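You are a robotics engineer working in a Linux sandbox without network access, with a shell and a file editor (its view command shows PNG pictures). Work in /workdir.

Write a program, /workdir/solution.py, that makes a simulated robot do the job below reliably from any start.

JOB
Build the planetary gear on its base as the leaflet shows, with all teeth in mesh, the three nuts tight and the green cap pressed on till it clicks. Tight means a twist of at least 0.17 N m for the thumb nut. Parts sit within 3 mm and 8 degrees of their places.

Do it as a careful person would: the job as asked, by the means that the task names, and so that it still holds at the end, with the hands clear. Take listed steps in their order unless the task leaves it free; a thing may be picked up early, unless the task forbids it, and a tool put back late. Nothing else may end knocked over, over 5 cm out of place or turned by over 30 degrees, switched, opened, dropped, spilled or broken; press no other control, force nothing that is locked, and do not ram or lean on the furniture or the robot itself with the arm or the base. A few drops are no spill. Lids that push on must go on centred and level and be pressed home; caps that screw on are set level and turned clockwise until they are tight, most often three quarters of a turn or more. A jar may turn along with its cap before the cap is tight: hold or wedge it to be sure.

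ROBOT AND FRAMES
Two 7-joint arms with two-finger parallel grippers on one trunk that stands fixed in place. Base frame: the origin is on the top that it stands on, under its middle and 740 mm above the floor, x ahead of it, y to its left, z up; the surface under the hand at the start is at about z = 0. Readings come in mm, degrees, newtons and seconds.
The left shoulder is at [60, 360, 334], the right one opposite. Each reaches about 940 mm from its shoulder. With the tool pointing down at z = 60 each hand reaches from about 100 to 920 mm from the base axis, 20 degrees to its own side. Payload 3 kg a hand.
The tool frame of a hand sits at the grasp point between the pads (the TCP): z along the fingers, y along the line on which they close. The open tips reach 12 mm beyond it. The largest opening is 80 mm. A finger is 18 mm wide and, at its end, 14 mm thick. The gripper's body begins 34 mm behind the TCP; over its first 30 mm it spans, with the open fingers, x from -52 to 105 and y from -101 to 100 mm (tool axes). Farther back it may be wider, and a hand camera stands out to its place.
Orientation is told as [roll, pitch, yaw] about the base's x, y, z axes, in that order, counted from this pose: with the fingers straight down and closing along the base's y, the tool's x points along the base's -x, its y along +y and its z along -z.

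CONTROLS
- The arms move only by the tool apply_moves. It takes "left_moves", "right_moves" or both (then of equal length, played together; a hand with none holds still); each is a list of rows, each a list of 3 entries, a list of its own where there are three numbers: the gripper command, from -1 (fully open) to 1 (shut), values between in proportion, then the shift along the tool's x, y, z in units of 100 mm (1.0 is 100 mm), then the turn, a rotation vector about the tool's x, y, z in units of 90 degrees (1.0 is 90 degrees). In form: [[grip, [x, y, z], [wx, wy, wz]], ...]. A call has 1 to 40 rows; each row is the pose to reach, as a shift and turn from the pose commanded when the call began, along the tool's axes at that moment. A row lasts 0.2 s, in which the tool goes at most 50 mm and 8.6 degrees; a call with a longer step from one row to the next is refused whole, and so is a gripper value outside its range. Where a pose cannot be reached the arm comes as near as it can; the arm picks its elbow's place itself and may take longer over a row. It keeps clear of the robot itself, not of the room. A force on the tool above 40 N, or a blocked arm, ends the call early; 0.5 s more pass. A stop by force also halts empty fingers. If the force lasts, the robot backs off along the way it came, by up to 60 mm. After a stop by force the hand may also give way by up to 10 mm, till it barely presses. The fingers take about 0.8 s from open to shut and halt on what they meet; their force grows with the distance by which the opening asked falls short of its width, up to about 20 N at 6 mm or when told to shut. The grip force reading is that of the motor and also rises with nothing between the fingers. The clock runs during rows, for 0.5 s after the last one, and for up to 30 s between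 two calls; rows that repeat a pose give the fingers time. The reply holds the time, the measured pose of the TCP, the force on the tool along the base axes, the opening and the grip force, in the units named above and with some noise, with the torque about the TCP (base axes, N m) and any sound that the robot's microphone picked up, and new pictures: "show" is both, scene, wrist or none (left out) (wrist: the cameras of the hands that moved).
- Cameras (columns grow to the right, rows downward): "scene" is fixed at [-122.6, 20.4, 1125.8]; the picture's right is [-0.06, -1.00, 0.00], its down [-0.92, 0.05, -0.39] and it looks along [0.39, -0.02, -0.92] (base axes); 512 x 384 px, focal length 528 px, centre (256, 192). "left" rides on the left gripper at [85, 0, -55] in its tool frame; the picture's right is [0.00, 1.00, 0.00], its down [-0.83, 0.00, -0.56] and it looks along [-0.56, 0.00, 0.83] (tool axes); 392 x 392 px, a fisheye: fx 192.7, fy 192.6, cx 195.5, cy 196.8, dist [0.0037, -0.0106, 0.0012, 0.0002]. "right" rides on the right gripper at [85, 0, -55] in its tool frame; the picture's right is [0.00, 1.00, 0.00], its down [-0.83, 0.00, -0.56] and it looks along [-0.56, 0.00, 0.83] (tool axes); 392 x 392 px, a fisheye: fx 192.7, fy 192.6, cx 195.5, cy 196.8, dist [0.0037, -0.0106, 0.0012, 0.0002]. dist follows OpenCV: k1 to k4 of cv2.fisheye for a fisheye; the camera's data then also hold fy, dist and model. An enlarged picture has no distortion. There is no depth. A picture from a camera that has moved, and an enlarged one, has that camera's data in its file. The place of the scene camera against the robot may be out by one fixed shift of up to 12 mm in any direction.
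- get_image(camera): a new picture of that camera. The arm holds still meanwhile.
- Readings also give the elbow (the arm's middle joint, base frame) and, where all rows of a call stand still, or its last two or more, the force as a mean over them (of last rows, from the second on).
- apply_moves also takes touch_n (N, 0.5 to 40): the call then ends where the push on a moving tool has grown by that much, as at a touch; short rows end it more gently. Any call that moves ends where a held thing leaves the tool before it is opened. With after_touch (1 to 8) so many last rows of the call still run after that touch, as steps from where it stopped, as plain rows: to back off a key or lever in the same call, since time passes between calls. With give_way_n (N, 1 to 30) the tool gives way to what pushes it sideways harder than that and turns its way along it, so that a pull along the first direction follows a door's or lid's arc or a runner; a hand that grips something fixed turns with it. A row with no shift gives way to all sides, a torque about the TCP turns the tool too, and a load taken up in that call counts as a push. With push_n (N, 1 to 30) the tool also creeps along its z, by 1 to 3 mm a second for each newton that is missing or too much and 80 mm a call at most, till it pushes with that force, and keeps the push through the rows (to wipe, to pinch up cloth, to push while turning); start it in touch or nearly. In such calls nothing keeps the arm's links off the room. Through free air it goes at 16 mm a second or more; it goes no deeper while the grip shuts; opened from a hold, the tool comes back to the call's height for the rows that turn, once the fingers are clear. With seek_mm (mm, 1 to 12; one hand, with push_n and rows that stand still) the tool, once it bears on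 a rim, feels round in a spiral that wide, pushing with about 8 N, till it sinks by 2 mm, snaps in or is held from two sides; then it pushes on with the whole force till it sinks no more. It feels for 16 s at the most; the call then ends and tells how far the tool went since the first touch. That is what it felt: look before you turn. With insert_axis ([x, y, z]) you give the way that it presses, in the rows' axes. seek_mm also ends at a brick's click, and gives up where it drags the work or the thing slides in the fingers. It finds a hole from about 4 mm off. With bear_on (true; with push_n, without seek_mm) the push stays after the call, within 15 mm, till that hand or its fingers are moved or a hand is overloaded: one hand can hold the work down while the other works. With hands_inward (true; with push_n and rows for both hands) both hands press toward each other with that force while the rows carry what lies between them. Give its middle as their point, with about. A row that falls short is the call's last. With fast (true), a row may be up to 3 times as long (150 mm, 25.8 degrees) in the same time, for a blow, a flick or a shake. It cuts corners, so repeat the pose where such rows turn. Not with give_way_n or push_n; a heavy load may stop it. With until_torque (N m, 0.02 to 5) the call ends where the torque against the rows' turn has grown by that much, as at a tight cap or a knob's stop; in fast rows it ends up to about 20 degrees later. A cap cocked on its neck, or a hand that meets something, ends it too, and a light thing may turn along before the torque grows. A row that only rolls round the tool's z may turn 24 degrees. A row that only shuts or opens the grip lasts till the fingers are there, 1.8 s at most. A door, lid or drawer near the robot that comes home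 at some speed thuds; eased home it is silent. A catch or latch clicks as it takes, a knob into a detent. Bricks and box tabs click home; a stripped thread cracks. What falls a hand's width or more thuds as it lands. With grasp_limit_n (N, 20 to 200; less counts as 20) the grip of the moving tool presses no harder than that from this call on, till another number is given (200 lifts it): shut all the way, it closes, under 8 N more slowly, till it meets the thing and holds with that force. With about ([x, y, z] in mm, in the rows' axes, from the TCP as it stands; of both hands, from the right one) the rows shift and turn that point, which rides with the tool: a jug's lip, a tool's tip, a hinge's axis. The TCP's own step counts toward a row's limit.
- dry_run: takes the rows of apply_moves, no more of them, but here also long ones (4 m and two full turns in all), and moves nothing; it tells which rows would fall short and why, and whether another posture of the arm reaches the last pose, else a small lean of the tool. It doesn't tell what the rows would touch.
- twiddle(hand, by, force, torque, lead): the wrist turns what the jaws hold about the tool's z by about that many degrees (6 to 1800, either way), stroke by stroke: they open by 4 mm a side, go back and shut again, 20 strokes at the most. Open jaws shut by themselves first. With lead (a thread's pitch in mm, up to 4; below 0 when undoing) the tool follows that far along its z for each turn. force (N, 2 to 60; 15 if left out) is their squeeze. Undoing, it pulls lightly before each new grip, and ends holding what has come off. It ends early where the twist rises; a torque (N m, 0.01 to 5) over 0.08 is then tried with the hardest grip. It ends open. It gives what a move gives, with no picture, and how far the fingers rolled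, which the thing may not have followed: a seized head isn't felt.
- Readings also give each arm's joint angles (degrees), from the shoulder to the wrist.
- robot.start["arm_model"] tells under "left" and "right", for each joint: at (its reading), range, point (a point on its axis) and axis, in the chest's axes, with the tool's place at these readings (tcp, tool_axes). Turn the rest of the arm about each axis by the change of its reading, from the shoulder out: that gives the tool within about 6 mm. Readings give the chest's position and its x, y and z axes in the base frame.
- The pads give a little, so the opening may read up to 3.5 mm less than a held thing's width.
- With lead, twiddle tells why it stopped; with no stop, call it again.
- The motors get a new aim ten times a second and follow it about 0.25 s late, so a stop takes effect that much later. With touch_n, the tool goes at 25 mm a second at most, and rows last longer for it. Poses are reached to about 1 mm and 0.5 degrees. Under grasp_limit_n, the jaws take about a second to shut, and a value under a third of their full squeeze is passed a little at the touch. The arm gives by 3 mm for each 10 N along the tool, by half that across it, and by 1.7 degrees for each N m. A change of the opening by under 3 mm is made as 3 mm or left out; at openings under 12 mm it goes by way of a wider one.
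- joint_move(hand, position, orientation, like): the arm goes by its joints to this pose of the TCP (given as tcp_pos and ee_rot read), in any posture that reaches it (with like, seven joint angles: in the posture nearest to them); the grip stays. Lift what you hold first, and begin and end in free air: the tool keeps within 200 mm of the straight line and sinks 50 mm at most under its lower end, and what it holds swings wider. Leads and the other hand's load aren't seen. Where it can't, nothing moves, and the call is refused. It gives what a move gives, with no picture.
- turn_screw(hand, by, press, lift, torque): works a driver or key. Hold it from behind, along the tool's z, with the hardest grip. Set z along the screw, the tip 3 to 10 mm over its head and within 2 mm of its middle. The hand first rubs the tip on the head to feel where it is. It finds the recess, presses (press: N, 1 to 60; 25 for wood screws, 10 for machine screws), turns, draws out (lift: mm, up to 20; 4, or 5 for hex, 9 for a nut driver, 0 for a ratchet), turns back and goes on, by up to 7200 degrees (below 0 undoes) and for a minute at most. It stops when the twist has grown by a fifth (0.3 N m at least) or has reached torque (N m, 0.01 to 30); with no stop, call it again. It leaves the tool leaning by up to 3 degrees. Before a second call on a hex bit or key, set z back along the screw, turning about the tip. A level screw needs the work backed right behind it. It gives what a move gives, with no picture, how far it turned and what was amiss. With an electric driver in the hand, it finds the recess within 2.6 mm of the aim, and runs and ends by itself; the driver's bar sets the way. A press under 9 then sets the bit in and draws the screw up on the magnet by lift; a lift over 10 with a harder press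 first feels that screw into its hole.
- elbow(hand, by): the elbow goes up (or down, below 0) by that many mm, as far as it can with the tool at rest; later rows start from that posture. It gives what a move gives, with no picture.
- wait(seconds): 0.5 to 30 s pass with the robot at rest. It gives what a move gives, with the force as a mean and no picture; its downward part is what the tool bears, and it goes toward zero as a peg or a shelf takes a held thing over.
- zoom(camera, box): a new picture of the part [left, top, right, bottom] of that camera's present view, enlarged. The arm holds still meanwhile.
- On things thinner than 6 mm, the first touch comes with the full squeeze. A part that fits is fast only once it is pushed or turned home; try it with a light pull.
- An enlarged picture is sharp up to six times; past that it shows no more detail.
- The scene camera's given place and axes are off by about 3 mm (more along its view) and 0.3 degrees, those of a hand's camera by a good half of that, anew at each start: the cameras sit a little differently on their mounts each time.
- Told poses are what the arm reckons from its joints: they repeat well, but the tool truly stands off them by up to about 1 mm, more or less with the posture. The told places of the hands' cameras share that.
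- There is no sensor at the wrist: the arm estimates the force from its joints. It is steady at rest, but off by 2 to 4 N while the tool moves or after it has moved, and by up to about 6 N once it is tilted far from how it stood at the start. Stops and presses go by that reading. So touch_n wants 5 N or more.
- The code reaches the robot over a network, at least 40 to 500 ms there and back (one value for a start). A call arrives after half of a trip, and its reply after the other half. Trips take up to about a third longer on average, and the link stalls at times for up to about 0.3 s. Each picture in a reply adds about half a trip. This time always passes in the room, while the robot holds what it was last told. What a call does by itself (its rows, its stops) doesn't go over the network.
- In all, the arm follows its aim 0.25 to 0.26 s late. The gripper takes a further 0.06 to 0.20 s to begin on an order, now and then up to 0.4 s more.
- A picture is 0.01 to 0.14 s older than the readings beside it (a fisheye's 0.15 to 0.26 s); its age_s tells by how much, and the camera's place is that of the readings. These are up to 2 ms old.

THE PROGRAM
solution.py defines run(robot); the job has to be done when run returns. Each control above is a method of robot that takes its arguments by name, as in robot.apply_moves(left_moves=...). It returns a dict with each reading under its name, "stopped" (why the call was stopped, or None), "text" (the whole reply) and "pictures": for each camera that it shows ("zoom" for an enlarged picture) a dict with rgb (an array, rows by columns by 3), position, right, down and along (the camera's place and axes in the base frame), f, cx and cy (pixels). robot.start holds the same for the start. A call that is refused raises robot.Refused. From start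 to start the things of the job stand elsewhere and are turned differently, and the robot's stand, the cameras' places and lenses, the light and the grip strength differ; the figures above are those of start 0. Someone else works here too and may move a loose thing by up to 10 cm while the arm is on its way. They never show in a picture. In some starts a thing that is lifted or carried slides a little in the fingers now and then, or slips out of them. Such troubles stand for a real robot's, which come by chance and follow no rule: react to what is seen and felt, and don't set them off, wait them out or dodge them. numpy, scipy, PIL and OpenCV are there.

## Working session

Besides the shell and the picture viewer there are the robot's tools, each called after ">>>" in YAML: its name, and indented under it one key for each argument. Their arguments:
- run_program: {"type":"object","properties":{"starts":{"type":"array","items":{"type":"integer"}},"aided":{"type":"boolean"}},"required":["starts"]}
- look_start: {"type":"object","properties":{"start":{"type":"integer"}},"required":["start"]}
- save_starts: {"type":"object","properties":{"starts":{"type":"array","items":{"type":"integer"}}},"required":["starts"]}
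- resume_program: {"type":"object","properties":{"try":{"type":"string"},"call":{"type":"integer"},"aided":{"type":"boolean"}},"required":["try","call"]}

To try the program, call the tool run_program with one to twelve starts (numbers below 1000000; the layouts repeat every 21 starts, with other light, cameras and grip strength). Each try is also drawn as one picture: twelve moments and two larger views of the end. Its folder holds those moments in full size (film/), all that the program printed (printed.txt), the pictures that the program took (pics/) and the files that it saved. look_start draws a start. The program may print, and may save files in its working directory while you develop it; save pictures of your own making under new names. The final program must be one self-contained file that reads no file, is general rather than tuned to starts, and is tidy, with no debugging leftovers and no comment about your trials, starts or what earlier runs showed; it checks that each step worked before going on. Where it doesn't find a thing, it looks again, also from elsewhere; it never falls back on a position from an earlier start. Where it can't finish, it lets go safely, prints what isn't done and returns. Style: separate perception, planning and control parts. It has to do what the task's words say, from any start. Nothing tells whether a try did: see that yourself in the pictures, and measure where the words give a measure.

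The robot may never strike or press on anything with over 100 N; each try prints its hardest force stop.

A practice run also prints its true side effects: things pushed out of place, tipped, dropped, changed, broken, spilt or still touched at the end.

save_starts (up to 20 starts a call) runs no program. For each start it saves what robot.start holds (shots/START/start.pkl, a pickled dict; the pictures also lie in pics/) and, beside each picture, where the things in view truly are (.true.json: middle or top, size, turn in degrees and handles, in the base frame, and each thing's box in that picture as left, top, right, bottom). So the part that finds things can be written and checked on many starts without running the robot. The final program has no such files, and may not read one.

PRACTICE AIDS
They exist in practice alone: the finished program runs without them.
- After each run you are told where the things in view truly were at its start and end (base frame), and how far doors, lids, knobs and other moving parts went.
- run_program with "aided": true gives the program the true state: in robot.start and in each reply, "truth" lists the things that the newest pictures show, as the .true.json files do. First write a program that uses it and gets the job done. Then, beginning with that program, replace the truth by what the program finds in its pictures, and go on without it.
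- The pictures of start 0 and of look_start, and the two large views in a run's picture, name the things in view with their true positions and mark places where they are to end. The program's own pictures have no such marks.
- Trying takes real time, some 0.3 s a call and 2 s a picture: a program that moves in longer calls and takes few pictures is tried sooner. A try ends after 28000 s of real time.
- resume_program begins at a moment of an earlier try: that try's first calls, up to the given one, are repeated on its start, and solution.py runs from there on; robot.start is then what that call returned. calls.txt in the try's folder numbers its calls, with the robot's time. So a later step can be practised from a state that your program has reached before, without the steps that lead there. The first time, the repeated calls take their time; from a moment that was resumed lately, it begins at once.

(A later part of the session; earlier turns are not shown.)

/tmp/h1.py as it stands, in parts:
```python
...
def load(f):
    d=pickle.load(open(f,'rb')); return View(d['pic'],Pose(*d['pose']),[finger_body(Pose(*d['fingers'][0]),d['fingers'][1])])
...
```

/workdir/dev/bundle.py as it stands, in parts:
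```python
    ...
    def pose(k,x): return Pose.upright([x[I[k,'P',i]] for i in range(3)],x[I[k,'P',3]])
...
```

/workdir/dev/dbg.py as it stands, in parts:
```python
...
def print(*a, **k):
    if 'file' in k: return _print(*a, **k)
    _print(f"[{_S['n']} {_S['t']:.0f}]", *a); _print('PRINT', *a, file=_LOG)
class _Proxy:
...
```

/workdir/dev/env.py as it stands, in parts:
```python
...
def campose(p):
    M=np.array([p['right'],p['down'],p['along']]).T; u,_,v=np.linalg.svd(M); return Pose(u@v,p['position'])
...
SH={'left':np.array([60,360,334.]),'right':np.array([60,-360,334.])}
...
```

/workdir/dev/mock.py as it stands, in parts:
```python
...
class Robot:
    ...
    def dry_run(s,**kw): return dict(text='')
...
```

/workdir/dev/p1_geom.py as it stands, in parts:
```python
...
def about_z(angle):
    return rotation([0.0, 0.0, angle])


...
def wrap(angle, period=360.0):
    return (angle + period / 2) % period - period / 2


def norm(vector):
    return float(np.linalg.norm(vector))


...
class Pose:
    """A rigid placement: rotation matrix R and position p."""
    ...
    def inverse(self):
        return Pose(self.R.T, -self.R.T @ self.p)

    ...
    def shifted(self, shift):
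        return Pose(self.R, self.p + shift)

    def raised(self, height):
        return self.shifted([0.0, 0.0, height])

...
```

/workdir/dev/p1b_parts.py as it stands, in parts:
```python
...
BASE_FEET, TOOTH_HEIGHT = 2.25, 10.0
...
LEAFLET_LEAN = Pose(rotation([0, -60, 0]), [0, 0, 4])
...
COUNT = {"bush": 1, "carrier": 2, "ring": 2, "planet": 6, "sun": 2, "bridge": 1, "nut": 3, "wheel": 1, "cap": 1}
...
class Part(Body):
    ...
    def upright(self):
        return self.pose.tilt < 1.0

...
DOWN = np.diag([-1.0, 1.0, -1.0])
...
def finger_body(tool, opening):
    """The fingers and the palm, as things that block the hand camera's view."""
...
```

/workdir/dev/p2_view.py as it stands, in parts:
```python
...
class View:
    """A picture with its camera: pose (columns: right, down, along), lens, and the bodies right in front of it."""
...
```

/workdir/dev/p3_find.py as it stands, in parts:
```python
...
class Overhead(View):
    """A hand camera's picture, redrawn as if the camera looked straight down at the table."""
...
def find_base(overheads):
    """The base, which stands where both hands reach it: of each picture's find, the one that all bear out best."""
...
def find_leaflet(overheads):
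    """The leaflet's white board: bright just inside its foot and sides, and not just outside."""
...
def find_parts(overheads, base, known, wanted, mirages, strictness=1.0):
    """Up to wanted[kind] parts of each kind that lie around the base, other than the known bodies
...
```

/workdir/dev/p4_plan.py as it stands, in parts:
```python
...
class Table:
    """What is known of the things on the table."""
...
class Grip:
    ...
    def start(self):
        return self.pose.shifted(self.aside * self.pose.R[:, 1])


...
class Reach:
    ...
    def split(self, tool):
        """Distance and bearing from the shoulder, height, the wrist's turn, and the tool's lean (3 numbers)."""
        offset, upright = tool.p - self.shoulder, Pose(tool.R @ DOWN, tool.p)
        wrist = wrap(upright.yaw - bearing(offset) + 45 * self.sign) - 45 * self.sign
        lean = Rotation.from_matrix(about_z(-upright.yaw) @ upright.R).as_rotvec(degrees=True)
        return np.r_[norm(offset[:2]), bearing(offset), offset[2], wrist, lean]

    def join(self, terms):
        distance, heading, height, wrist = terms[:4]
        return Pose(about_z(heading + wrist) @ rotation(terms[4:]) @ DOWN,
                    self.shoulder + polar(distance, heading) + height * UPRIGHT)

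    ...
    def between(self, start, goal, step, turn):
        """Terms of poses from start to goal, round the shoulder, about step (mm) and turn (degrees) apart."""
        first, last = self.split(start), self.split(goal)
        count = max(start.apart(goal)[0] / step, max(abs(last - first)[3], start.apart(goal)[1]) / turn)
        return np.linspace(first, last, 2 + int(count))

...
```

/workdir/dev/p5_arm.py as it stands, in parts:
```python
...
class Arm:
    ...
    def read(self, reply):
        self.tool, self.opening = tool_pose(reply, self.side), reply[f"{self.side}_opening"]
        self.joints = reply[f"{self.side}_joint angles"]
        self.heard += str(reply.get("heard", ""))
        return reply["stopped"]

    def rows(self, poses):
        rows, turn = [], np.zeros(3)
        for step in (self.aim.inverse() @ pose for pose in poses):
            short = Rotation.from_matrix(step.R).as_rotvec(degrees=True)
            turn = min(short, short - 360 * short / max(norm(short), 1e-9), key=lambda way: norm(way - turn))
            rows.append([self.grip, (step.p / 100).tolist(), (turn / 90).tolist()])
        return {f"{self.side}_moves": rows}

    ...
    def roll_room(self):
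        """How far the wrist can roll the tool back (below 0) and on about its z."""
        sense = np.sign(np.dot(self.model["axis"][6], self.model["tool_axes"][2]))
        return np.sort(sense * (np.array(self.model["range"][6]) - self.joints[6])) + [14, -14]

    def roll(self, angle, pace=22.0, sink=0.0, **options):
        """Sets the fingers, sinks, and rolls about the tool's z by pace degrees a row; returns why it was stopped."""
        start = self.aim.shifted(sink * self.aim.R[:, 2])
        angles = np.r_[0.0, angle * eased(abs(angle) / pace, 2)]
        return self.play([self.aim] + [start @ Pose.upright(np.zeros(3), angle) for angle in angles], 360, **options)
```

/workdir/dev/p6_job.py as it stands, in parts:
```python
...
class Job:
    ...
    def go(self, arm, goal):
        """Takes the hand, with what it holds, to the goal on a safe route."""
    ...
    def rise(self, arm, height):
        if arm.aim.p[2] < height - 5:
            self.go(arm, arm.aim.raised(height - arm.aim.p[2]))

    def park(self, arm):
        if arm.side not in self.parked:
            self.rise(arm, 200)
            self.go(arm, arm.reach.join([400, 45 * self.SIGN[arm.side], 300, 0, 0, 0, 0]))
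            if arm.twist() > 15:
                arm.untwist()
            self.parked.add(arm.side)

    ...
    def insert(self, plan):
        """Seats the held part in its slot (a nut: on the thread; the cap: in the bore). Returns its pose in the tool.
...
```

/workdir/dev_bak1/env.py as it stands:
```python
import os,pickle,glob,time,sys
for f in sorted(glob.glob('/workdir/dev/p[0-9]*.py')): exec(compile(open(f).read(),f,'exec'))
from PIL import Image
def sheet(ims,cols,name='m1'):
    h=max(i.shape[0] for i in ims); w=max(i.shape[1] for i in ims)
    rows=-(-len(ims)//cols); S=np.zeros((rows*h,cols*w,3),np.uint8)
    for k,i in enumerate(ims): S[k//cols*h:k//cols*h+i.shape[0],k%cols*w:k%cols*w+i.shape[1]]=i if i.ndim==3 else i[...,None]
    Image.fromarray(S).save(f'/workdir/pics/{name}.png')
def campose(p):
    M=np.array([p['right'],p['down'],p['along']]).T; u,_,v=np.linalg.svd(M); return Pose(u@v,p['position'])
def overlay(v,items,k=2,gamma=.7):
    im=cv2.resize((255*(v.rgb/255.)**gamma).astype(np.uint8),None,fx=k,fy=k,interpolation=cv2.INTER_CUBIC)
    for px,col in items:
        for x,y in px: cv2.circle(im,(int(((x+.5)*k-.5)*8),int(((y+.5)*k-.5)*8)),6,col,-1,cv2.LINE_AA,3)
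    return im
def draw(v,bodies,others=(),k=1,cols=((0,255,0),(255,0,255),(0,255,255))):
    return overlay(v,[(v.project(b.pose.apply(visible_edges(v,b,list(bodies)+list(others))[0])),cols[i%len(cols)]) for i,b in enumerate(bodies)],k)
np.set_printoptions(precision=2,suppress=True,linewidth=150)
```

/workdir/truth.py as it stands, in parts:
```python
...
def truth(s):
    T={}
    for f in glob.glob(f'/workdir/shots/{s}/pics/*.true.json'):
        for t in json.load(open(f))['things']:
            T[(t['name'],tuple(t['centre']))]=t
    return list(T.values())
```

```bash
cd /workdir/dev; cat t_plan.py | head -40; python3 - <<'EOF'
import json
for s in (20,):
  seen={}
  for c in ('scene','left','right'):
    for t in json.load(open(f'/workdir/shots/{s}/pics/000_{c}.true.json'))['things']: seen[(t['name'],tuple(t['centre']))]=t
  for k,t in seen.items(): print(k,t['yaw'],t['size'])
EOF
```

```text
exec(open('/workdir/dev/env.py').read())
sys.path.insert(0,'/workdir'); from truth import truth
NAMES={'bronze bush':'bush','planet carrier':'carrier','ring gear':'ring','planet gear':'planet','sun gear':'sun','top bridge':'bridge','white handwheel':'wheel','thumb nut':'nut','green cap':'cap'}
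a=np.radians(34.235)
MOUNT=Pose(np.array([[0,1,0],[-np.cos(a),0,-np.sin(a)],[-np.sin(a),0,np.cos(a)]]).T,[85,0,-55])
SH={'left':np.array([60,360,334.]),'right':np.array([60,-360,334.])}
for s in map(int,sys.argv[1:]):
    d=pickle.load(open(f'/workdir/runs/006_start{s}/shots.pkl','rb'))
    V=[View(d[k],campose(d[k])) for k in ('survey_left','survey_right') if k in d]
    T=Table(SH.values())
    tops=[Overhead(v,T.columns+[finger_body(v.pose@MOUNT.inverse(),80)]) for v in V]
    T.base=find_base(tops); T.leaflet=find_leaflet(tops)
    T.loose=find_parts(tops,T.base,[T.leaflet],T.wanted())
    print(s,T.base.pose.p,[(p.kind,p.pose.p[:2].round().tolist()) for p in T.loose])
    P=Planner(T,{k:Reach(v) for k,v in SH.items()})
    for step in leaflet_steps():
        for k in range(8):
            slots=[x for x in step if x not in T.built]
            if not slots: break
            parts=[p for p in T.loose if p.kind==slots[0].kind]
            t0=time.time()
            plans=P.direct(slots,parts,SH) or P.relays(slots,parts,SH)
            if not plans:
                print('NO PLAN',[x.name for x in slots],len(parts))
                for x in slots: T.built[x]=Part(x.kind,T.goal(x))
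                break
            p=plans[0]; R=P.reaches[p.side]
            held=Part(p.part.kind,p.part.pose)
            legs=R.route(p.grasp,p.release.raised(25 if p.slot else 0),np.vstack([hand_boxes(p.grip.width),load_box(p.part,p.grasp)]),surface_of(T.things(p.part)))
            print(p.slot.name if p.slot else '  relay',p.side,len(plans),round(p.cost,1),'lean',p.grip.lean,R.split(p.grasp)[:4].round(),R.split(p.release)[:4].round(),'z',[round(q.p[2]) for q in legs[1][::3]],round(time.time()-t0,1))
            p.part.pose=p.goal
            if p.slot: T.loose.remove(p.part); T.built[p.slot]=p.part
('bronze bush', (543.0, 258.0, 5.0)) -123.0 [28.0, 28.0, 9.0]
('planet carrier', (422.0, 195.0, 11.0)) -90.0 [81.0, 72.0, 22.0]
('ring gear', (282.0, 179.0, 13.0)) -96.0 [147.0, 150.0, 25.0]
('planet gear', (232.0, 347.0, 9.0)) -91.0 [41.0, 41.0, 18.0]
('planet gear', (375.0, 321.0, 9.0)) -92.0 [41.0, 41.0, 18.0]
('planet gear', (262.0, 457.0, 9.0)) -125.0 [41.0, 41.0, 18.0]
('sun gear', (433.0, 279.0, 12.0)) -91.0 [41.0, 41.0, 25.0]
('planet carrier', (382.0, -131.0, 11.0)) -97.0 [81.0, 72.0, 22.0]
('ring gear', (189.0, -193.0, 13.0)) -73.0 [147.0, 150.0, 25.0]
('planet gear', (256.0, -324.0, 9.0)) -79.0 [41.0, 41.0, 18.0]
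('planet gear', (364.0, -250.0, 9.0)) -96.0 [41.0, 41.0, 18.0]
('planet gear', (334.0, -349.0, 9.0)) -120.0 [41.0, 41.0, 18.0]
('sun gear', (378.0, -492.0, 12.0)) -88.0 [41.0, 41.0, 25.0]
('top bridge', (510.0, -339.0, 8.0)) -93.0 [147.0, 130.0, 16.0]
('white handwheel', (484.0, 351.0, 14.0)) -108.0 [52.0, 52.0, 28.0]
('thumb nut', (433.0, 16.0, 7.0)) -55.0 [25.0, 25.0, 13.0]
```

```bash
cd /workdir/dev; cat ../truth.py; cat > /tmp/lay2.py <<'EOF'
exec(open('/workdir/dev/env.py').read())
import re,json
out=pickle.load(open('/workdir/dev/layouts.pkl','rb')); P=lambda p:(p.R,p.p)
for r in sorted(glob.glob('/workdir/runs/01[6-9]*')+glob.glob('/workdir/runs/02*')):
    S=sorted(glob.glob(r+'/S*.pkl'))
    if not S: continue
    d=pickle.load(open(S[0],'rb')); s=int(re.findall(r'start(\d+)',r)[0])%21
    if len(d['loose'])==19: out[s]=dict(base=P(Pose.upright([*d['base'][1][:2],BASE_FEET],0)),leaflet=d['leaflet'],loose=d['loose'])
print(sorted(out))
NAMES={'bronze bush':'bush','planet carrier':'carrier','ring gear':'ring','planet gear':'planet','sun gear':'sun','top bridge':'bridge','white handwheel':'wheel','thumb nut':'nut','green cap':'cap'}
for s in range(21):
    if s in out: continue
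    seen={}
    for c in ('scene','left','right'):
        for t in json.load(open(f'/workdir/shots/{s}/pics/000_{c}.true.json'))['things']: seen[(t['name'],tuple(t['centre']))]=t
    print(s,[(k[0],k[1][:2]) for k in seen if k[0] not in NAMES or NAMES[k[0]] in('nut','cap')],{k:COUNT[k]-sum(NAMES.get(n[0])==k for n in seen) for k in COUNT})
for s,l in sorted(out.items()): print(s,l['base'][1].round(),l['leaflet'][1].round(),[(k,p[1][:2].round().tolist()) for k,p in l['loose'] if k in('nut','cap')])
pickle.dump(out,open('/workdir/dev/layouts.pkl','wb'))
EOF
python3 /tmp/lay2.py
```

```text
import json,glob,pickle
def truth(s):
    T={}
    for f in glob.glob(f'/workdir/shots/{s}/pics/*.true.json'):
        for t in json.load(open(f))['things']:
            T[(t['name'],tuple(t['centre']))]=t
    return list(T.values())
[0, 1, 3, 4, 5, 6, 7, 8, 9, 10, 11, 13, 14, 15, 16, 17, 18, 19]
2 [('thumb nut', (408.0, 39.0))] {'bush': 0, 'carrier': 0, 'ring': 0, 'planet': 0, 'sun': 0, 'bridge': 0, 'nut': 2, 'wheel': 0, 'cap': 1}
12 [('thumb nut', (367.0, 333.0))] {'bush': 0, 'carrier': 0, 'ring': 0, 'planet': 0, 'sun': 0, 'bridge': 0, 'nut': 2, 'wheel': 0, 'cap': 1}
20 [('thumb nut', (433.0, 16.0))] {'bush': 0, 'carrier': 0, 'ring': 0, 'planet': 0, 'sun': 0, 'bridge': 0, 'nut': 2, 'wheel': 0, 'cap': 1}
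0 [294. -11.   2.] [520. -10.   4.] [('cap', [539.0, 449.0]), ('nut', [385.0, 439.0]), ('nut', [577.0, -418.0]), ('nut', [425.0, 84.0])]
1 [294.  -6.   2.] [520.  -5.   4.] [('cap', [437.0, 485.0]), ('nut', [491.0, 415.0]), ('nut', [380.0, 102.0]), ('nut', [492.0, -464.0])]
3 [295. -10.   2.] [496. -15.   4.] [('cap', [382.0, 499.0]), ('nut', [467.0, 400.0]), ('nut', [418.0, -485.0]), ('nut', [439.0, 31.0])]
4 [ 295. -110.    2.] [500. -90.   4.] [('cap', [337.0, 382.0]), ('nut', [361.0, 307.0]), ('nut', [423.0, -70.0]), ('nut', [444.0, -596.0])]
5 [295. -10.   2.] [496. -15.   4.] [('cap', [308.0, 490.0]), ('nut', [405.0, 360.0]), ('nut', [582.0, -416.0]), ('nut', [409.0, -15.0])]
6 [295. -10.   2.] [488.  20.   4.] [('cap', [485.0, 468.0]), ('nut', [382.0, 362.0]), ('nut', [531.0, -428.0]), ('nut', [424.0, 43.0])]
7 [295. -10.   2.] [492. -25.   4.] [('cap', [438.0, 484.0]), ('nut', [428.0, 77.0]), ('nut', [406.0, 372.0]), ('nut', [533.0, -463.0])]
8 [ 294. -110.    2.] [516. -75.   4.] [('cap', [511.0, 302.0]), ('nut', [471.0, -135.0]), ('nut', [485.0, -551.0]), ('nut', [362.0, 312.0])]
9 [295.  90.   2.] [520.  90.   4.] [('cap', [483.0, 580.0]), ('nut', [436.0, 267.0]), ('nut', [397.0, -416.0]), ('nut', [376.0, 529.0])]
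10 [296. -10.   2.] [504.  15.   4.] [('cap', [425.0, 410.0]), ('nut', [378.0, 419.0]), ('nut', [380.0, -343.0]), ('nut', [409.0, 35.0])]
11 [ 295. -109.    2.] [504. -95.   4.] [('cap', [442.0, 313.0]), ('nut', [391.0, 309.0]), ('nut', [484.0, -589.0]), ('nut', [431.0, -75.0])]
13 [295.  -9.   2.] [504. -15.   4.] [('cap', [462.0, 473.0]), ('nut', [464.0, 110.0]), ('nut', [368.0, 462.0]), ('nut', [548.0, -457.0])]
14 [295. -11.   2.] [496.  35.   4.] [('cap', [416.0, 471.0]), ('nut', [454.0, 399.0]), ('nut', [437.0, -461.0]), ('nut', [407.0, 13.0])]
15 [295.  -9.   2.] [500.  10.   4.] [('cap', [317.0, 344.0]), ('nut', [490.0, 429.0]), ('nut', [422.0, 74.0]), ('nut', [382.0, -320.0])]
16 [295.  -9.   2.] [496.  30.   4.] [('cap', [501.0, 432.0]), ('nut', [510.0, -408.0]), ('nut', [441.0, 111.0]), ('nut', [451.0, 361.0])]
17 [295. -10.   2.] [492. -25.   4.] [('cap', [438.0, 481.0]), ('nut', [467.0, 360.0]), ('nut', [530.0, -469.0]), ('nut', [405.0, 175.0])]
18 [295. -10.   2.] [504. -10.   4.] [('cap', [356.0, 400.0]), ('nut', [467.0, 342.0]), ('nut', [313.0, 107.0]), ('nut', [468.0, -432.0])]
19 [295. -10.   2.] [512. -25.   4.] [('cap', [414.0, 389.0]), ('nut', [498.0, 414.0]), ('nut', [432.0, 107.0]), ('nut', [413.0, -326.0])]
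```

```bash
cd /workdir/dev; cat > /tmp/lay3.py <<'EOF'
exec(open('/workdir/dev/env.py').read())
sys.path.insert(0,'/workdir'); from truth import truth
out=pickle.load(open('/workdir/dev/layouts.pkl','rb')); P=lambda p:(p.R,p.p)
NAMES={'bronze bush':'bush','planet carrier':'carrier','ring gear':'ring','planet gear':'planet','sun gear':'sun','top bridge':'bridge','white handwheel':'wheel','thumb nut':'nut','green cap':'cap'}
# yaw convention from a layout seen both ways
for t in truth(5):
    k=NAMES.get(t['name'])
    if k in('ring','carrier','bridge'):
        q=min([Pose(*p) for kk,p in out[5]['loose'] if kk==k],key=lambda p:norm(p.p[:2]-t['centre'][:2])); print(k,t['yaw'],round(q.yaw),wrap(q.yaw-t['yaw'],120),(about_z(-t['yaw'])@(q.p-t['centre']))[:2])
for s in (2,12,20):
    print(s,[(NAMES.get(t['name']),t['centre'][:2]) for t in truth(s)])
EOF
python3 /tmp/lay3.py; grep -i -A30 "truly\|at the start" /workdir/runs/016_start2/printed.txt | head -5; ls /workdir/runs/016_start2 /workdir/runs/006_start12
```

```text
carrier -96.0 54 30.0 [1.29 8.18]
ring -61.0 30 -29.0 [ 0.26 -9.75]
carrier -79.0 -50 29.0 [0.12 8.13]
ring -92.0 0 -28.0 [ 1.58 -7.58]
bridge -89.0 0 -31.0 [  1.01 -19.09]
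2 [('bush', [549.0, 283.0]), ('carrier', [389.0, 189.0]), ('ring', [161.0, 212.0]), ('planet', [179.0, 355.0]), ('planet', [282.0, 293.0]), ('planet', [285.0, 458.0]), ('sun', [283.0, 190.0]), ('carrier', [425.0, -157.0]), ('ring', [252.0, -228.0]), ('planet', [220.0, -375.0]), ('planet', [281.0, -363.0]), ('planet', [265.0, -470.0]), ('sun', [349.0, -450.0]), ('bridge', [500.0, -328.0]), ('wheel', [503.0, 384.0]), ('nut', [408.0, 39.0])]
12 [('bush', [402.0, 560.0]), ('carrier', [448.0, 386.0]), ('ring', [245.0, 374.0]), ('planet', [143.0, 505.0]), ('planet', [225.0, 510.0]), ('planet', [263.0, 645.0]), ('sun', [380.0, 485.0]), ('carrier', [439.0, 108.0]), ('ring', [171.0, -30.0]), ('planet', [299.0, -38.0]), ('planet', [392.0, -151.0]), ('planet', [309.0, -185.0]), ('sun', [255.0, -301.0]), ('bridge', [543.0, -117.0]), ('wheel', [578.0, 509.0]), ('nut', [367.0, 333.0])]
20 [('bush', [543.0, 258.0]), ('carrier', [422.0, 195.0]), ('ring', [282.0, 179.0]), ('planet', [232.0, 347.0]), ('planet', [375.0, 321.0]), ('planet', [262.0, 457.0]), ('sun', [433.0, 279.0]), ('carrier', [382.0, -131.0]), ('ring', [189.0, -193.0]), ('planet', [256.0, -324.0]), ('planet', [364.0, -250.0]), ('planet', [334.0, -349.0]), ('sun', [378.0, -492.0]), ('bridge', [510.0, -339.0]), ('wheel', [484.0, 351.0]), ('nut', [433.0, 16.0])]
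/workdir/runs/006_start12:
calls.txt
film
film.png
pics
printed.txt
shots.pkl
solution.py

/workdir/runs/016_start2:
film
film.png
log.txt
pics
printed.txt
solution.py
```

```bash
cd /workdir/dev; cat > /tmp/lay3.py <<'EOF'
exec(open('/workdir/dev/env.py').read())
sys.path.insert(0,'/workdir'); from truth import truth
out=pickle.load(open('/workdir/dev/layouts.pkl','rb')); P=lambda p:(p.R,p.p)
NAMES={'bronze bush':'bush','planet carrier':'carrier','ring gear':'ring','planet gear':'planet','sun gear':'sun','top bridge':'bridge','white handwheel':'wheel','thumb nut':'nut','green cap':'cap'}
OFF={'carrier':(8.1,30),'ring':(-8.6,-30),'bridge':(-19,-30)}
for s,by,extra in ((2,-10,[('nut',430,-470),('nut',410,390),('cap',440,480)]),(12,190,[('nut',440,-280),('nut',480,600),('cap',400,670)]),(20,-10,[('nut',480,-480),('nut',400,420),('cap',440,490)])):
    loose=[(k,P(Pose.upright([x,y,0]))) for k,x,y in extra]
    for t in truth(s):
        k=NAMES[t['name']]; o,dy=OFF.get(k,(0,0))
        loose.append((k,P(Pose.upright(np.array([*t['centre'][:2],0])+about_z(t['yaw'])@[0,o,0],t['yaw']+dy))))
    out[s]=dict(base=P(Pose.upright([295,by,BASE_FEET])),leaflet=P(LEAFLET_LEAN.shifted([496,by,0])),loose=loose)
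pickle.dump(out,open('/workdir/dev/layouts.pkl','wb'))
EOF
python3 /tmp/lay3.py; (python3 mock.py 2 12 20 5 14 3 6 7 11 15 16 > /tmp/mock_a.txt 2>&1 &) ; python3 mock.py 17 19 18 4 8 9 10 13 --slip 0.15 --tumble 0.5 > /tmp/mock_b.txt 2>&1; sleep 20; cat /tmp/mock_a.txt; grep -v "left the tool" /tmp/mock_b.txt
```

```text
== layout 2
The gear is built.
   sim 1183s calls 463 cpu 42 worst (3.5, 'relay nut', array([408.,  39.,  27.])) ['relay planet', 'relay planet', 'relay planet', 'relay planet', 'relay planet', 'relay planet', 'relay nut']
== layout 12
Trouble: no nut is within reach.
Trouble: no nut is within reach.
Trouble: no nut is within reach.
Trouble: no nut is within reach.
Trouble: no nut is within reach.
Trouble: no nut is within reach.
Trouble: no nut is within reach.
Trouble: no nut is within reach.
Trouble: no nut is within reach.
Trouble: no nut is within reach.
Trouble: no nut is within reach.
Trouble: no nut is within reach.
Trouble: no nut is within reach.
Trouble: no nut is within reach.
Not done: stopped because no nut is within reach; not built in: nut b, wheel, cap.
   sim 937s calls 373 cpu 26 worst (1.0, 'relay ring', array([383., 531.,  32.])) ['relay ring', 'relay planet', 'relay planet', 'relay sun']
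== layout 20
The gear is built.
   sim 1138s calls 437 cpu 24 worst (3.1, 'bush', array([543., 258.,  26.])) ['relay planet', 'relay planet', 'relay planet', 'relay planet']
== layout 5
Trouble: the nut does not lie as it did.
The gear is built.
   sim 1208s calls 468 cpu 45 worst (2.1, 'ring 2', array([351., -31.,  79.])) ['relay planet', 'relay planet', 'relay planet', 'relay planet', 'relay planet', 'relay sun', 'relay nut']
== layout 14
The gear is built.
   sim 1141s calls 441 cpu 35 worst (3.5, 'carrier 1', array([286., -26.,  60.])) ['relay planet', 'relay planet', 'relay planet', 'relay planet', 'relay nut']
== layout 3
The gear is built.
   sim 1162s calls 453 cpu 28 worst (3.0, 'relay bush', array([571., 232.,  87.])) ['relay bush', 'relay planet', 'relay planet', 'relay planet', 'relay planet', 'relay planet']
== layout 6
The gear is built.
   sim 1078s calls 423 cpu 20 worst (3.5, 'carrier 1', array([286., -26.,  60.])) ['relay planet', 'relay planet', 'relay planet', 'relay planet']
== layout 7
The gear is built.
   sim 1081s calls 419 cpu 23 worst (1.8, 'relay bush', array([578., 232.,  98.])) ['relay bush', 'relay planet', 'relay planet']
== layout 11
The gear is built.
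   sim 1174s calls 458 cpu 38 worst (1.0, 'relay ring', array([ 248., -661.,   32.])) ['relay bush', 'relay planet', 'relay planet', 'relay ring', 'relay planet', 'relay planet', 'relay planet']
== layout 15
== layout 17
The gear is built.
   sim 1305s calls 503 cpu 35 worst (3.5, 'carrier 1', array([286.,   5.,  60.])) ['relay planet', 'relay planet', 'relay planet', 'relay sun', 'relay planet', 'relay planet', 'relay planet']
== layout 19
The gear is built.
   sim 1383s calls 537 cpu 43 worst (2.1, 'ring 2', array([350., -31.,  79.])) ['relay planet', 'relay planet', 'relay planet', 'relay planet', 'relay planet', 'relay sun', 'relay cap', 'relay cap']
== layout 18
The gear is built.
   sim 1466s calls 564 cpu 40 worst (-19.8, 'wheel', array([596., 260., 194.])) ['relay planet', 'relay planet', 'relay sun', 'relay planet', 'relay planet', 'relay planet', 'relay nut', 'relay wheel']
== layout 4
The gear is built.
   sim 1257s calls 485 cpu 30 worst (1.0, 'relay ring', array([419., 434.,  36.])) ['relay planet', 'relay planet', 'relay ring', 'relay planet', 'relay planet', 'relay planet']
== layout 8
The gear is built.
   sim 1183s calls 455 cpu 21 worst (3.5, 'carrier 1', array([285., -95.,  60.])) ['relay ring', 'relay planet', 'relay planet', 'relay cap']
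== layout 9
The gear is built.
   sim 1192s calls 470 cpu 26 worst (3.5, 'carrier 1', array([286., 106.,  60.])) ['relay planet', 'relay planet', 'relay planet', 'relay planet', 'relay planet', 'relay sun', 'relay wheel']
== layout 10
Trouble: no planet is within reach.
Trouble: no planet is within reach.
Trouble: no planet is within reach.
Trouble: no planet is within reach.
Trouble: no planet is within reach.
Trouble: no planet is within reach.
Trouble: no planet is within reach.
Trouble: no planet is within reach.
Trouble: no planet is within reach.
Trouble: no planet is within reach.
Trouble: no planet is within reach.
Trouble: no planet is within reach.
Trouble: no planet is within reach.
Trouble: no planet is within reach.
Trouble: no planet is within reach.
Not done: stopped because no planet is within reach; not built in: planet 1a, planet 1b, planet 1c, sun 1, carrier 2, ring 2, planet 2a, planet 2b, planet 2c, sun 2, bridge, nut a, nut b, nut c, wheel, cap.
   sim 245s calls 99 cpu 19 worst (3.5, 'carrier 1', array([287.,   6.,  60.])) []
== layout 13
The gear is built.
   sim 1589s calls 615 cpu 73 worst (3.5, 'relay nut', array([460., 211.,  33.])) ['relay planet', 'relay ring', 'relay planet', 'relay planet', 'relay planet', 'relay planet', 'relay nut', 'relay nut', 'relay nut', 'relay nut', 'relay nut']
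```

```bash
cd /workdir/dev; grep -i "base" /workdir/runs/006_start12/printed.txt | head -5; cat /tmp/mock_a.txt | tail -6; (python3 mock.py 18 --slip 0.15 --tumble 0.5 -v > /tmp/m18.txt 2>&1 &); python3 mock.py 12 -v 2>&1 | grep -v Trouble | tail -12; python3 mock.py 10 --slip 0.15 --tumble 0.5 -v 2>&1 | head -12;  grep -B4 -A3 CLOSE /tmp/m18.txt | cut -c1-260
```

```text
The gear is built.
   sim 1174s calls 458 cpu 38 worst (1.0, 'relay ring', array([ 248., -661.,   32.])) ['relay bush', 'relay planet', 'relay planet', 'relay ring', 'relay planet', 'relay planet', 'relay planet']
== layout 15
The gear is built.
   sim 1122s calls 439 cpu 32 worst (3.1, 'bush', array([536., 279.,  26.])) ['relay planet', 'relay planet', 'relay planet', 'relay planet', 'relay cap']
== layout 16
    planet 2a left cost 8.1 lean 0.0 part tilt 0 -> 0 [320. 550.  24.] [313. 221.  78.]
    relay planet left cost 11.4 lean 51 part tilt 0 -> 0 [145. 508.  27.] [222.  47.  27.]
    landed planet [220.  50.   9.] tilt 0
    planet 2b right cost 9.5 lean 0.0 part tilt 0 -> 0 [220.  50.  24.] [259. 190.  78.]
    relay sun right cost 9.1 lean 36 part tilt 0 -> 0 [ 255. -301.   27.] [ 380. -290.   27.]
    landed sun [ 380. -290.   12.] tilt 0
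    sun 2 right cost 7.7 lean 0.0 part tilt 0 -> 0 [ 380. -290.   33.] [295. 190.  86.]
    bridge right cost 7.8 lean 0.0 part tilt 0 -> 0 [ 501. -136.   21.] [278. 161.  85.]
    nut a left cost 3.4 lean 0.0 part tilt 0 -> 0 [480. 600.  17.] [369. 190.  96.]
    nut c right cost 4.5 lean 0.0 part tilt 0 -> 0 [ 440. -280.   17.] [258. 126.  96.]
Not done: stopped because no nut is within reach; not built in: nut b, wheel, cap.
   sim 937s calls 373 cpu 40 worst (1.0, 'relay ring', array([383., 531.,  32.])) ['relay ring', 'relay planet', 'relay planet', 'relay sun']
== layout 10
    bush left cost 6.2 lean 0.0 part tilt 0 -> 0 [436. 198.  14.] [296. -10.  28.]
    carrier 1 left cost 6.2 lean 0.0 part tilt 0 -> 0 [343. 228.  23.] [287.   6.  46.]
    ring 1 right cost 7.9 lean 0 part tilt 0 -> 0 [ 314. -156.   27.] [349.  15.  41.]
    planet 1c right cost 6.0 lean 0.0 part tilt 0 -> 0 [ 363. -443.   24.] [314. -41.  53.]
    SLIP planet [339. -75.  68.]
    landed planet [339. -75.  29.] tilt 141
Trouble: the right arm was stopped: the held thing left the tool.
    hunt planet 70.0 2 [array([ 316., -195.,  215.]), array([302., -75., 215.])]
    hunt planet 6.0 2 [array([ 297., -149.,  215.]), array([265., -32., 215.])]
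Trouble: no planet is within reach.
Trouble: no planet is within reach.
    landed wheel [537. 271.  19.] tilt 53
    hunt wheel 25.0 2 [array([460., 307., 215.]), array([521., 188., 215.])]
    hunt wheel 6.0 2 [array([460., 307., 215.]), array([521., 188., 215.])]
    wheel left cost 15.8 lean 0.0 part tilt 53 -> 0 [549. 268.  29.] [295. -10. 103.]
    CLOSE -15.8 wheel left [596. 260. 238.] tilt 53 row 15 22 from [537. 271. 160.] ['fill', 'fetch', '<lambda>', '_grasp', 'grasp', 'go', 'travel'] (-15.825753977242966, '?', [504.0, -10.0, 4.0])
    CLOSE -19.8 wheel left [596. 260. 194.] tilt 53 row 16 22 from [537. 271. 160.] ['fill', 'fetch', '<lambda>', '_grasp', 'grasp', 'go', 'travel'] (-19.842944690377326, '?', [504.0, -10.0, 4.0])
    CLOSE -9.6 wheel left [596. 260. 151.] tilt 53 row 17 22 from [537. 271. 160.] ['fill', 'fetch', '<lambda>', '_grasp', 'grasp', 'go', 'travel'] (-9.571210268514278, '?', [504.0, -10.0, 4.0])
    CLOSE -6.1 wheel left [549. 268.  66.] tilt 53 row 1 22 from [549. 268.  29.] ['fill', '<lambda>', '_insert', 'insert', 'line_up', 'go', 'travel'] (-6.149628402590359, '?', [504.0, -10.0, 4.0])
    CLOSE -14.4 wheel left [549. 268. 102.] tilt 53 row 2 22 from [549. 268.  29.] ['fill', '<lambda>', '_insert', 'insert', 'line_up', 'go', 'travel'] (-14.381959075289567, '?', [504.0, -10.0, 4.0])
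    CLOSE -19.4 wheel left [549. 268. 139.] tilt 53 row 3 22 from [549. 268.  29.] ['fill', '<lambda>', '_insert', 'insert', 'line_up', 'go', 'travel'] (-19.35634707865565, '?', [504.0, -10.0, 4.0])
    CLOSE -19.5 wheel left [549. 268. 176.] tilt 53 row 4 22 from [549. 268.  29.] ['fill', '<lambda>', '_insert', 'insert', 'line_up', 'go', 'travel'] (-19.5419529325593, '?', [504.0, -10.0, 4.0])
    CLOSE -7.1 wheel left [549. 268. 213.] tilt 53 row 5 22 from [549. 268.  29.] ['fill', '<lambda>', '_insert', 'insert', 'line_up', 'go', 'travel'] (-7.146391266505667, '?', [504.0, -10.0, 4.0])
    cap left cost 6.3 lean 0.0 part tilt 0 -> 0 [356. 400.  20.] [295. -10. 115.]
The gear is built.
   sim 1466s calls 564 cpu 52 worst (-19.8, 'wheel', array([596., 260., 194.])) ['relay planet', 'relay planet', 'relay sun', 'relay planet', 'relay planet', 'relay planet', 'relay nut', 'relay wheel']
```

>>> look_start:
  start: 12

```text
time: 0.0
left_tcp_pos: [435.1, 470.4, 356.9]
left_ee_rot: [0.0, -0.1, 0.3]
left_ft_force: [0.0, 0.0, 0.0]
left_torque: [0.0, 0.0, 0.0]
left_opening: 80.0
left_grip_force: 0.1
left_joint angles: [-14.9, -28.9, -1.4, 143.7, -0.7, 65.1, -15.5]
left_elbow: [-17.9, 340.9, 651.0]
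right_tcp_pos: [587.9, 32.6, 355.1]
right_ee_rot: [0.0, 0.0, 0.1]
right_ft_force: [0.0, 0.0, 0.0]
right_torque: [0.0, 0.0, 0.0]
right_opening: 80.0
right_grip_force: 0.0
right_joint angles: [32.7, 18.8, 4.7, 89.9, -1.6, 71.4, 37.5]
right_elbow: [208.1, -257.0, 607.0]
chest position: [-0.1, -0.1, 334.1]
chest axes: [[1.0, 0.0004, 0.0], [-0.0004, 1.0, 0.0], [0.0, 0.0, 1.0]]
pictures: runs/022_start12/pics/000_scene.png, runs/022_start12/pics/000_right.png, runs/022_start12/pics/000_left.png
```

View /workdir/runs/022_start12/pics/000_scene.png

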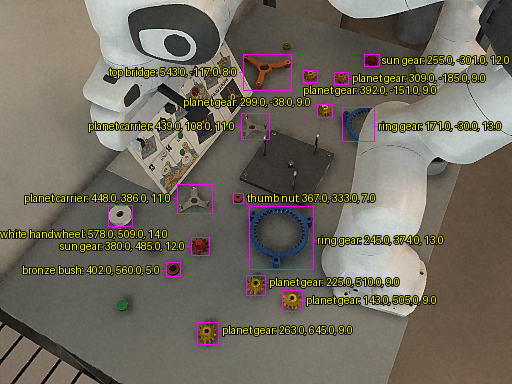

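```bash
cd /workdir/dev; cat /workdir/runs/006_start12/printed.txt | cut -c1-1500 | head -20; cat > /tmp/t12.py <<'EOF'
exec(open('/workdir/dev/env.py').read())
a=np.radians(34.235)
MOUNT=Pose(np.array([[0,1,0],[-np.cos(a),0,-np.sin(a)],[-np.sin(a),0,np.cos(a)]]).T,[85,0,-55])
d=pickle.load(open('/workdir/runs/006_start12/shots.pkl','rb')); print(list(d))
V=[View(d[k],campose(d[k]),[finger_body(campose(d[k])@MOUNT.inverse(),80)]) for k in ('survey_left','survey_right') if k in d]
T=Table(SH.values()); tops=[Overhead(v,T.columns) for v in V]
print([v.pose.p for v in V])
T.base=find_base(tops); T.leaflet=find_leaflet(tops); print(T.base.pose.p,T.leaflet.pose.p)
print([(p.kind,p.pose.p[:2].round().tolist()) for p in find_parts(tops,T.base,[T.leaflet],COUNT,[])])
EOF
python3 /tmp/t12.py
```

```text
['stopped', 'text', 'time', 'left_tcp_pos', 'left_ee_rot', 'left_ft_force', 'left_mean force', 'left_torque', 'left_opening', 'left_grip_force', 'left_joint angles', 'left_elbow', 'right_tcp_pos', 'right_ee_rot', 'right_ft_force', 'right_mean force', 'right_torque', 'right_opening', 'right_grip_force', 'right_joint angles', 'right_elbow', 'chest position', 'chest axes', 'pictures']
89.42439723014832 5862.134418725967
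['survey_left', 'fingers_left', 'tcp_left', 'survey_right', 'fingers_right', 'tcp_right']
[array([225.3, 269.7, 385.1]), array([ 224.2, -269.6,  385.2])]
[297.   190.81   2.25] [512. 205.   4.]
[('ring', [237.0, 376.0]), ('ring', [162.0, -25.0]), ('bridge', [527.0, -111.0]), ('wheel', [583.0, 514.0]), ('planet', [308.0, -180.0]), ('planet', [392.0, -147.0]), ('planet', [297.0, -34.0]), ('planet', [146.0, 502.0]), ('planet', [226.0, 508.0]), ('planet', [264.0, 641.0]), ('sun', [381.0, 484.0]), ('sun', [253.0, -295.0]), ('cap', [447.0, 678.0]), ('nut', [367.0, 333.0]), ('nut', [508.0, -235.0]), ('nut', [471.0, 536.0]), ('bush', [402.0, 560.0])]
```

```bash
cd /workdir/dev; cat build.py; cat x_drops.py | head -30; grep -rh "dry" /workdir/runs/0{12,13,14,15,16,17,18,19,20}*/log.txt | sed 's/^\[[0-9 ]*\]//' | cut -c1-280 | awk '{k=$0; gsub(/[0-9.]+/,"N",k); if(c[k]++<2) print}' | head -20
```

```text
import sys,glob,argparse
ap=argparse.ArgumentParser(); ap.add_argument('--final',action='store_true'); ap.add_argument('--resume'); ap.add_argument('--stop'); ap.add_argument('--extra'); a=ap.parse_args()
s=''.join(open(f).read() for f in sorted(glob.glob('/workdir/dev/p[0-9]*.py')))
if not a.final:
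    s+=f'\nRESUME={a.resume!r}\nSTOP_AT={a.stop!r}\n'+open('/workdir/dev/dbg.py').read()
    if a.extra: s+=open(a.extra).read()
compile(s,'solution.py','exec'); open('/workdir/solution.py','w').write(s); print(len(s.splitlines()),'lines')

# practice: lets parts fall on purpose, so that the recovery is exercised
_D = {}
@_wrap(Job, '__init__')
def _(f, self, robot):
    f(self, robot)
    seed = int(abs(robot.start['left_tcp_pos'][0] * 10 + robot.start['right_tcp_pos'][1] * 1000 + robot.start['pictures']['left']['position'][1] * 77))
    _D['rng'] = np.random.default_rng(seed); _D['rate'] = 0.0 if _D['rng'].random() < 0.25 else 0.22; _D['robot'] = robot
    _log('DROP RATE', _D['rate'])
@_wrap(Job, 'grasp')
def _(f, self, arm, plan):
    stray = plan.part.astray
    f(self, arm, plan)
    _D['drop'] = not stray and _D['rng'].random() < _D['rate'] * (1.6 if plan.part.kind in ('nut', 'cap', 'wheel', 'sun') else 0.7 if plan.part.kind == 'planet' else 1)
@_wrap(Job, 'go')
def _(f, self, arm, goal):
    if not (self.held and _D.pop('drop', False)): return f(self, arm, goal)
    _, part, grip, in_tool = self.held; part.pose = arm.aim @ in_tool; origin = part.pose.p
    boxes = np.vstack([hand_boxes(arm.opening), load_box(part, arm.aim)])
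    poses, start = [], arm.aim
    for leg in arm.reach.route(arm.aim, goal, boxes, surface_of(self.table.things(but=part)), True):
        poses += paced([start] + leg, 44.0, 7.8); start = leg[-1]
    k = int(_D['rng'].integers(2, max(3, len(poses) - 3))); poses = (poses + [start] * 3)[:min(k + 3, 40)]
    while arm.aim.apart(poses[-1])[1] > 160: poses = poses[:-1]
    k = min(k, len(poses) - 2)
    rows = arm.rows(poses)
    for row in rows[arm.side + '_moves'][k:]: row[0] = 1 - grip.opening(15) / 40
    arm.grip = 1 - grip.opening(15) / 40
    arm.read(_D['robot'].apply_moves(**rows)); arm.aim = arm.tool; self.parked.discard(arm.side)
    arm.travel([[arm.aim.raised(40)]]); arm.lately = poses[k]
   dry left left hand would fall short: row 5 (row 5: joint 4 at its end (1 is at the shoulder); short by 11.0 mm and 1.0 degrees; another posture of the arm reaches the last pose)
   dry left left hand would fall short: row 5 (row 5: joint 4 at its end (1 is at the shoulder); short by 11.0 mm and 0.0 degrees; another posture of the arm reaches the last pose)
   dry left left hand would fall short: row 5, 6 (row 5: joint 1 at its end (1 is at the shoulder); short by 9.0 mm and 0.0 degrees; another posture of the arm reaches the last pose)
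   dry left left hand would fall short: row 5, 6 (row 5: joint 1 at its end (1 is at the shoulder); short by 9.0 mm and 1.0 degrees; another posture of the arm reaches the last pose)
   dry left left hand would fall short: row 5, 6 (row 5: joint 1, 7 at its end (1 is at the shoulder); short by 67.0 mm and 2.0 degrees; another posture of the arm reaches the last pose)
   dry left left hand would fall short: row 6, 7 (row 6: joint 1, 7 at its end (1 is at the shoulder); short by 69.0 mm and 2.0 degrees; another posture of the arm reaches the last pose)
   dry left left hand would fall short: row 2 (row 2: the arm would meet the robot's body; short by 42.0 mm and 0.0 degrees; another posture of the arm reaches the last pose)
   dry left left hand would fall short: row 3 (row 3: the arm would meet the robot's body; short by 42.0 mm and 0.0 degrees; another posture of the arm reaches the last pose)
   dry left left hand would fall short: row 4, 5, 6 (row 4: the arm would meet the robot's body; short by 67.0 mm and 0.0 degrees; another posture of the arm reaches the last pose)
   dry left left hand would fall short: row 4, 5, 6 (row 4: the arm would meet the robot's body; short by 67.0 mm and 2.0 degrees; another posture of the arm reaches the last pose)
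   dry right right hand would fall short: row 1 (row 1: joint 4 at its end (1 is at the shoulder); short by 8.0 mm and 0.0 degrees; another posture of the arm reaches the last pose)
   dry right right hand would fall short: row 1 (row 1: joint 4 at its end (1 is at the shoulder); short by 8.0 mm and 1.0 degrees; another posture of the arm reaches the last pose)
   dry right right hand would fall short: row 3, 4 (row 3: joint 4 at its end (1 is at the shoulder); short by 46.0 mm and 0.0 degrees; another posture of the arm reaches the last pose)
   dry right right hand would fall short: row 2, 3 (row 2: the arm would meet the robot's body; short by 49.0 mm and 0.0 degrees; another posture of the arm reaches the last pose)
   dry right right hand would fall short: row 2, 3 (row 2: the arm would meet the robot's body; short by 62.0 mm and 0.0 degrees; another posture of the arm reaches the last pose)
   dry right right hand would fall short: row 2, 3 (row 2: joint 1 at its end (1 is at the shoulder); short by 5.0 mm and 0.0 degrees; another posture of the arm reaches the last pose)
```

```bash
cd /workdir/dev; cat > /tmp/x_reach.py <<'EOF'

def run(robot):
    robot = _Proxy(robot)
    try:
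        job = Job(robot); L, R = job.arms['left'], job.arms['right']
        job.rise(L, 330); job.rise(R, 330)
        job.park(L); job.park(R)
        def dry(arm, pose):
            way = [arm.reach.join(t) for a, b in zip([arm.aim, pose.raised(80)], [pose.raised(80), pose]) for t in arm.reach.between(a, b, 120, 40)[1:]]
            t = robot._r.dry_run(**arm.rows(way))['text']
            return 'ok' if 'fall short' not in t else t[t.index('('):][:150].replace('\n', ' ')
        for x, y in [(258, 254), (258, 280), (258, 310), (230, 254), (200, 254), (170, 254), (220, 200), (180, 200), (140, 200), (180, 120), (140, 120), (300, 330), (230, 330)]:
            for z in (96, 25):
                p = np.array([x, y, z]); d, h = R.reach.split(Pose(DOWN, p))[:2]
                print('R', p, round(d), round(h), dry(R, R.reach.join([d, h, z, -20, 0, 0, 0])))
        for x, y in [(258, 254), (280, 254), (300, 254)]:
            p = np.array([x, y, 96]); d, h = L.reach.split(Pose(DOWN, p))[:2]
            print('L', p, round(d), round(h), dry(L, L.reach.join([d, h, 96, 0, 0, 0, 0])))
        d, h = R.reach.split(Pose(DOWN, [258, 254, 0]))[:2]
        job.go(R, R.reach.join([d, h, 220, -20, 0, 0, 0])); print('at', R.tool.p, R.joints, R.roll_room())
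        job.go(R, R.reach.join([d, h, 130, -20, 0, 0, 0])); print('at', R.tool.p, R.joints, R.roll_room())
        R.grip = 0.2
        for a in (R.roll_room()[0], 280, -280):
            a = float(np.clip(a, *R.roll_room()))
            print('roll', a, R.roll(a), R.tool.p, R.joints)
        robot.get_image(camera='scene')
    except Exception: print(_tb.format_exc())
EOF
python3 build.py --extra /tmp/x_reach.py
```

```text
2309 lines
```

>>> run_program:
  starts: [12]

```text
start 12: the program ran to its end; ended at 36 s after 38 calls; force stops 0; side effects: none; picture: runs/023_start12/film.png
truly, at the start (base frame, mm): bronze bush middle [402.0, 560.0, 5.0], turned -94.0 degrees; planet carrier middle [448.0, 386.0, 11.0], turned -85.0 degrees; ring gear middle [245.0, 374.0, 13.0], turned -99.0 degrees; planet gear middle [143.0, 505.0, 9.0], turned -62.0 degrees; planet gear middle [225.0, 510.0, 9.0], turned -125.0 degrees; planet gear middle [263.0, 645.0, 9.0], turned -103.0 degrees; sun gear middle [380.0, 485.0, 12.0], turned -96.0 degrees; planet carrier middle [439.0, 108.0, 11.0], turned -68.0 degrees; ring gear middle [171.0, -30.0, 13.0], turned -96.0 degrees; planet gear middle [299.0, -38.0, 9.0], turned -83.0 degrees; planet gear middle [392.0, -151.0, 9.0], turned -51.0 degrees; planet gear middle [309.0, -185.0, 9.0], turned -102.0 degrees; sun gear middle [255.0, -301.0, 12.0], turned -100.0 degrees; top bridge middle [543.0, -117.0, 8.0], turned -105.0 degrees; white handwheel middle [578.0, 509.0, 14.0], turned -117.0 degrees; thumb nut middle [367.0, 333.0, 7.0], turned -58.0 degrees
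truly, at the end (base frame, mm): bronze bush middle [402.0, 560.0, 5.0], turned -94.0 degrees; planet carrier middle [448.0, 386.0, 11.0], turned -85.0 degrees; ring gear middle [245.0, 374.0, 13.0], turned -99.0 degrees; planet gear middle [143.0, 505.0, 9.0], turned -62.0 degrees; planet gear middle [225.0, 510.0, 9.0], turned -125.0 degrees; planet gear middle [263.0, 645.0, 9.0], turned -103.0 degrees; sun gear middle [380.0, 485.0, 12.0], turned -96.0 degrees; planet carrier middle [439.0, 108.0, 11.0], turned -68.0 degrees; ring gear middle [171.0, -30.0, 13.0], turned -96.0 degrees; planet gear middle [299.0, -38.0, 9.0], turned -83.0 degrees; planet gear middle [392.0, -151.0, 9.0], turned -51.0 degrees; planet gear middle [309.0, -185.0, 9.0], turned -102.0 degrees; top bridge middle [543.0, -117.0, 8.0], turned -105.0 degrees; white handwheel middle [578.0, 509.0, 14.0], turned -117.0 degrees; thumb nut middle [367.0, 333.0, 7.0], turned -58.0 degrees; thumb nut middle [471.0, 536.0, 7.0], turned -117.0 degrees
here; it does with the tool
[3 10] R [170 254  96] 624 80 (row 8: the arm would meet the other arm; short by 69.0 mm and 5.0 degrees; no clear posture reaches the last pose from here)
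[3 10] R [170 254  25] 624 80 (row 8: the arm would meet the robot's body; short by 52.0 mm and 4.0 degrees; no clear posture reaches the last pose from here)
[3 10] R [220 200  96] 583 74 ok
[3 10] R [220 200  25] 583 74 ok
[3 10] R [180 200  96] 573 78 (row 8: the arm would meet the other arm; short by 20.0 mm and 2.0 degrees; no clear posture reaches the last pose from here; it does with the tool tu
[3 10] R [180 200  25] 573 78 (row 9: the arm would meet the robot's body; short by 80.0 mm and 0.0 degrees; no clear posture reaches the last pose from here; it does with the tool
[3 10] R [140 200  96] 566 82 (row 8: the arm would meet the other arm; short by 36.0 mm and 3.0 degrees; no clear posture reaches the last pose from here; it does with the tool tu
[3 10] R [140 200  25] 566 82 (row 8: the arm would meet the other arm; short by 21.0 mm and 2.0 degrees; no clear posture reaches the last pose from here; it does with the tool tu
[3 10] R [180 120  96] 495 76 ok
[3 10] R [180 120  25] 495 76 ok
[3 10] R [140 120  96] 487 81 ok
[3 10] R [140 120  25] 487 81 ok
[3 10] R [300 330  96] 731 71 ok
[3 10] R [300 330  25] 731 71 ok
[3 10] R [230 330  96] 711 76 (row 9: the arm would meet the other arm; short by 42.0 mm and 3.0 degrees; no clear posture reaches the last pose from here; it does with the tool tu
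[3 10] R [230 330  25] 711 76 (row 9: the arm would meet the other arm; short by 31.0 mm and 2.0 degrees; no clear posture reaches the last pose from here; it does with the tool tu
[3 10] L [258 254  96] 225 -28 (row 4: the arm would meet the robot's body; short by 62.0 mm and 12.0 degrees; another posture of the arm reaches the last pose)
[3 10] L [280 254  96] 244 -26 (row 4: the arm would meet the robot's body; short by 26.0 mm and 5.0 degrees; another posture of the arm reaches the last pose)
[3 10] L [300 254  96] 262 -24 ok
[4 21] at [257.9 254.  220.1] [32.6, 31.5, 45.4, 102.4, -26.3, 57.5, 36.4] [-231.4   68.6]
[5 24] at [257.8 254.2 129.8] [36.8, 39.2, 39.4, 103.9, -32.3, 48.9, 39.9] [-234.9   65.1]
[6 28] roll -234.9 None [258.7 253.9 130. ] [16.6, 61.7, 68.9, 101.0, -63.6, 66.3, -180.7]
[7 32] roll 280.0 None [258.  254.1 130.1] [42.7, 36.4, 32.4, 104.5, -25.6, 46.7, 81.1]
[8 36] roll -276.1 None [258.5 254.1 130.1] [16.4, 62.1, 69.3, 101.0, -64.2, 66.5, -176.4]
```

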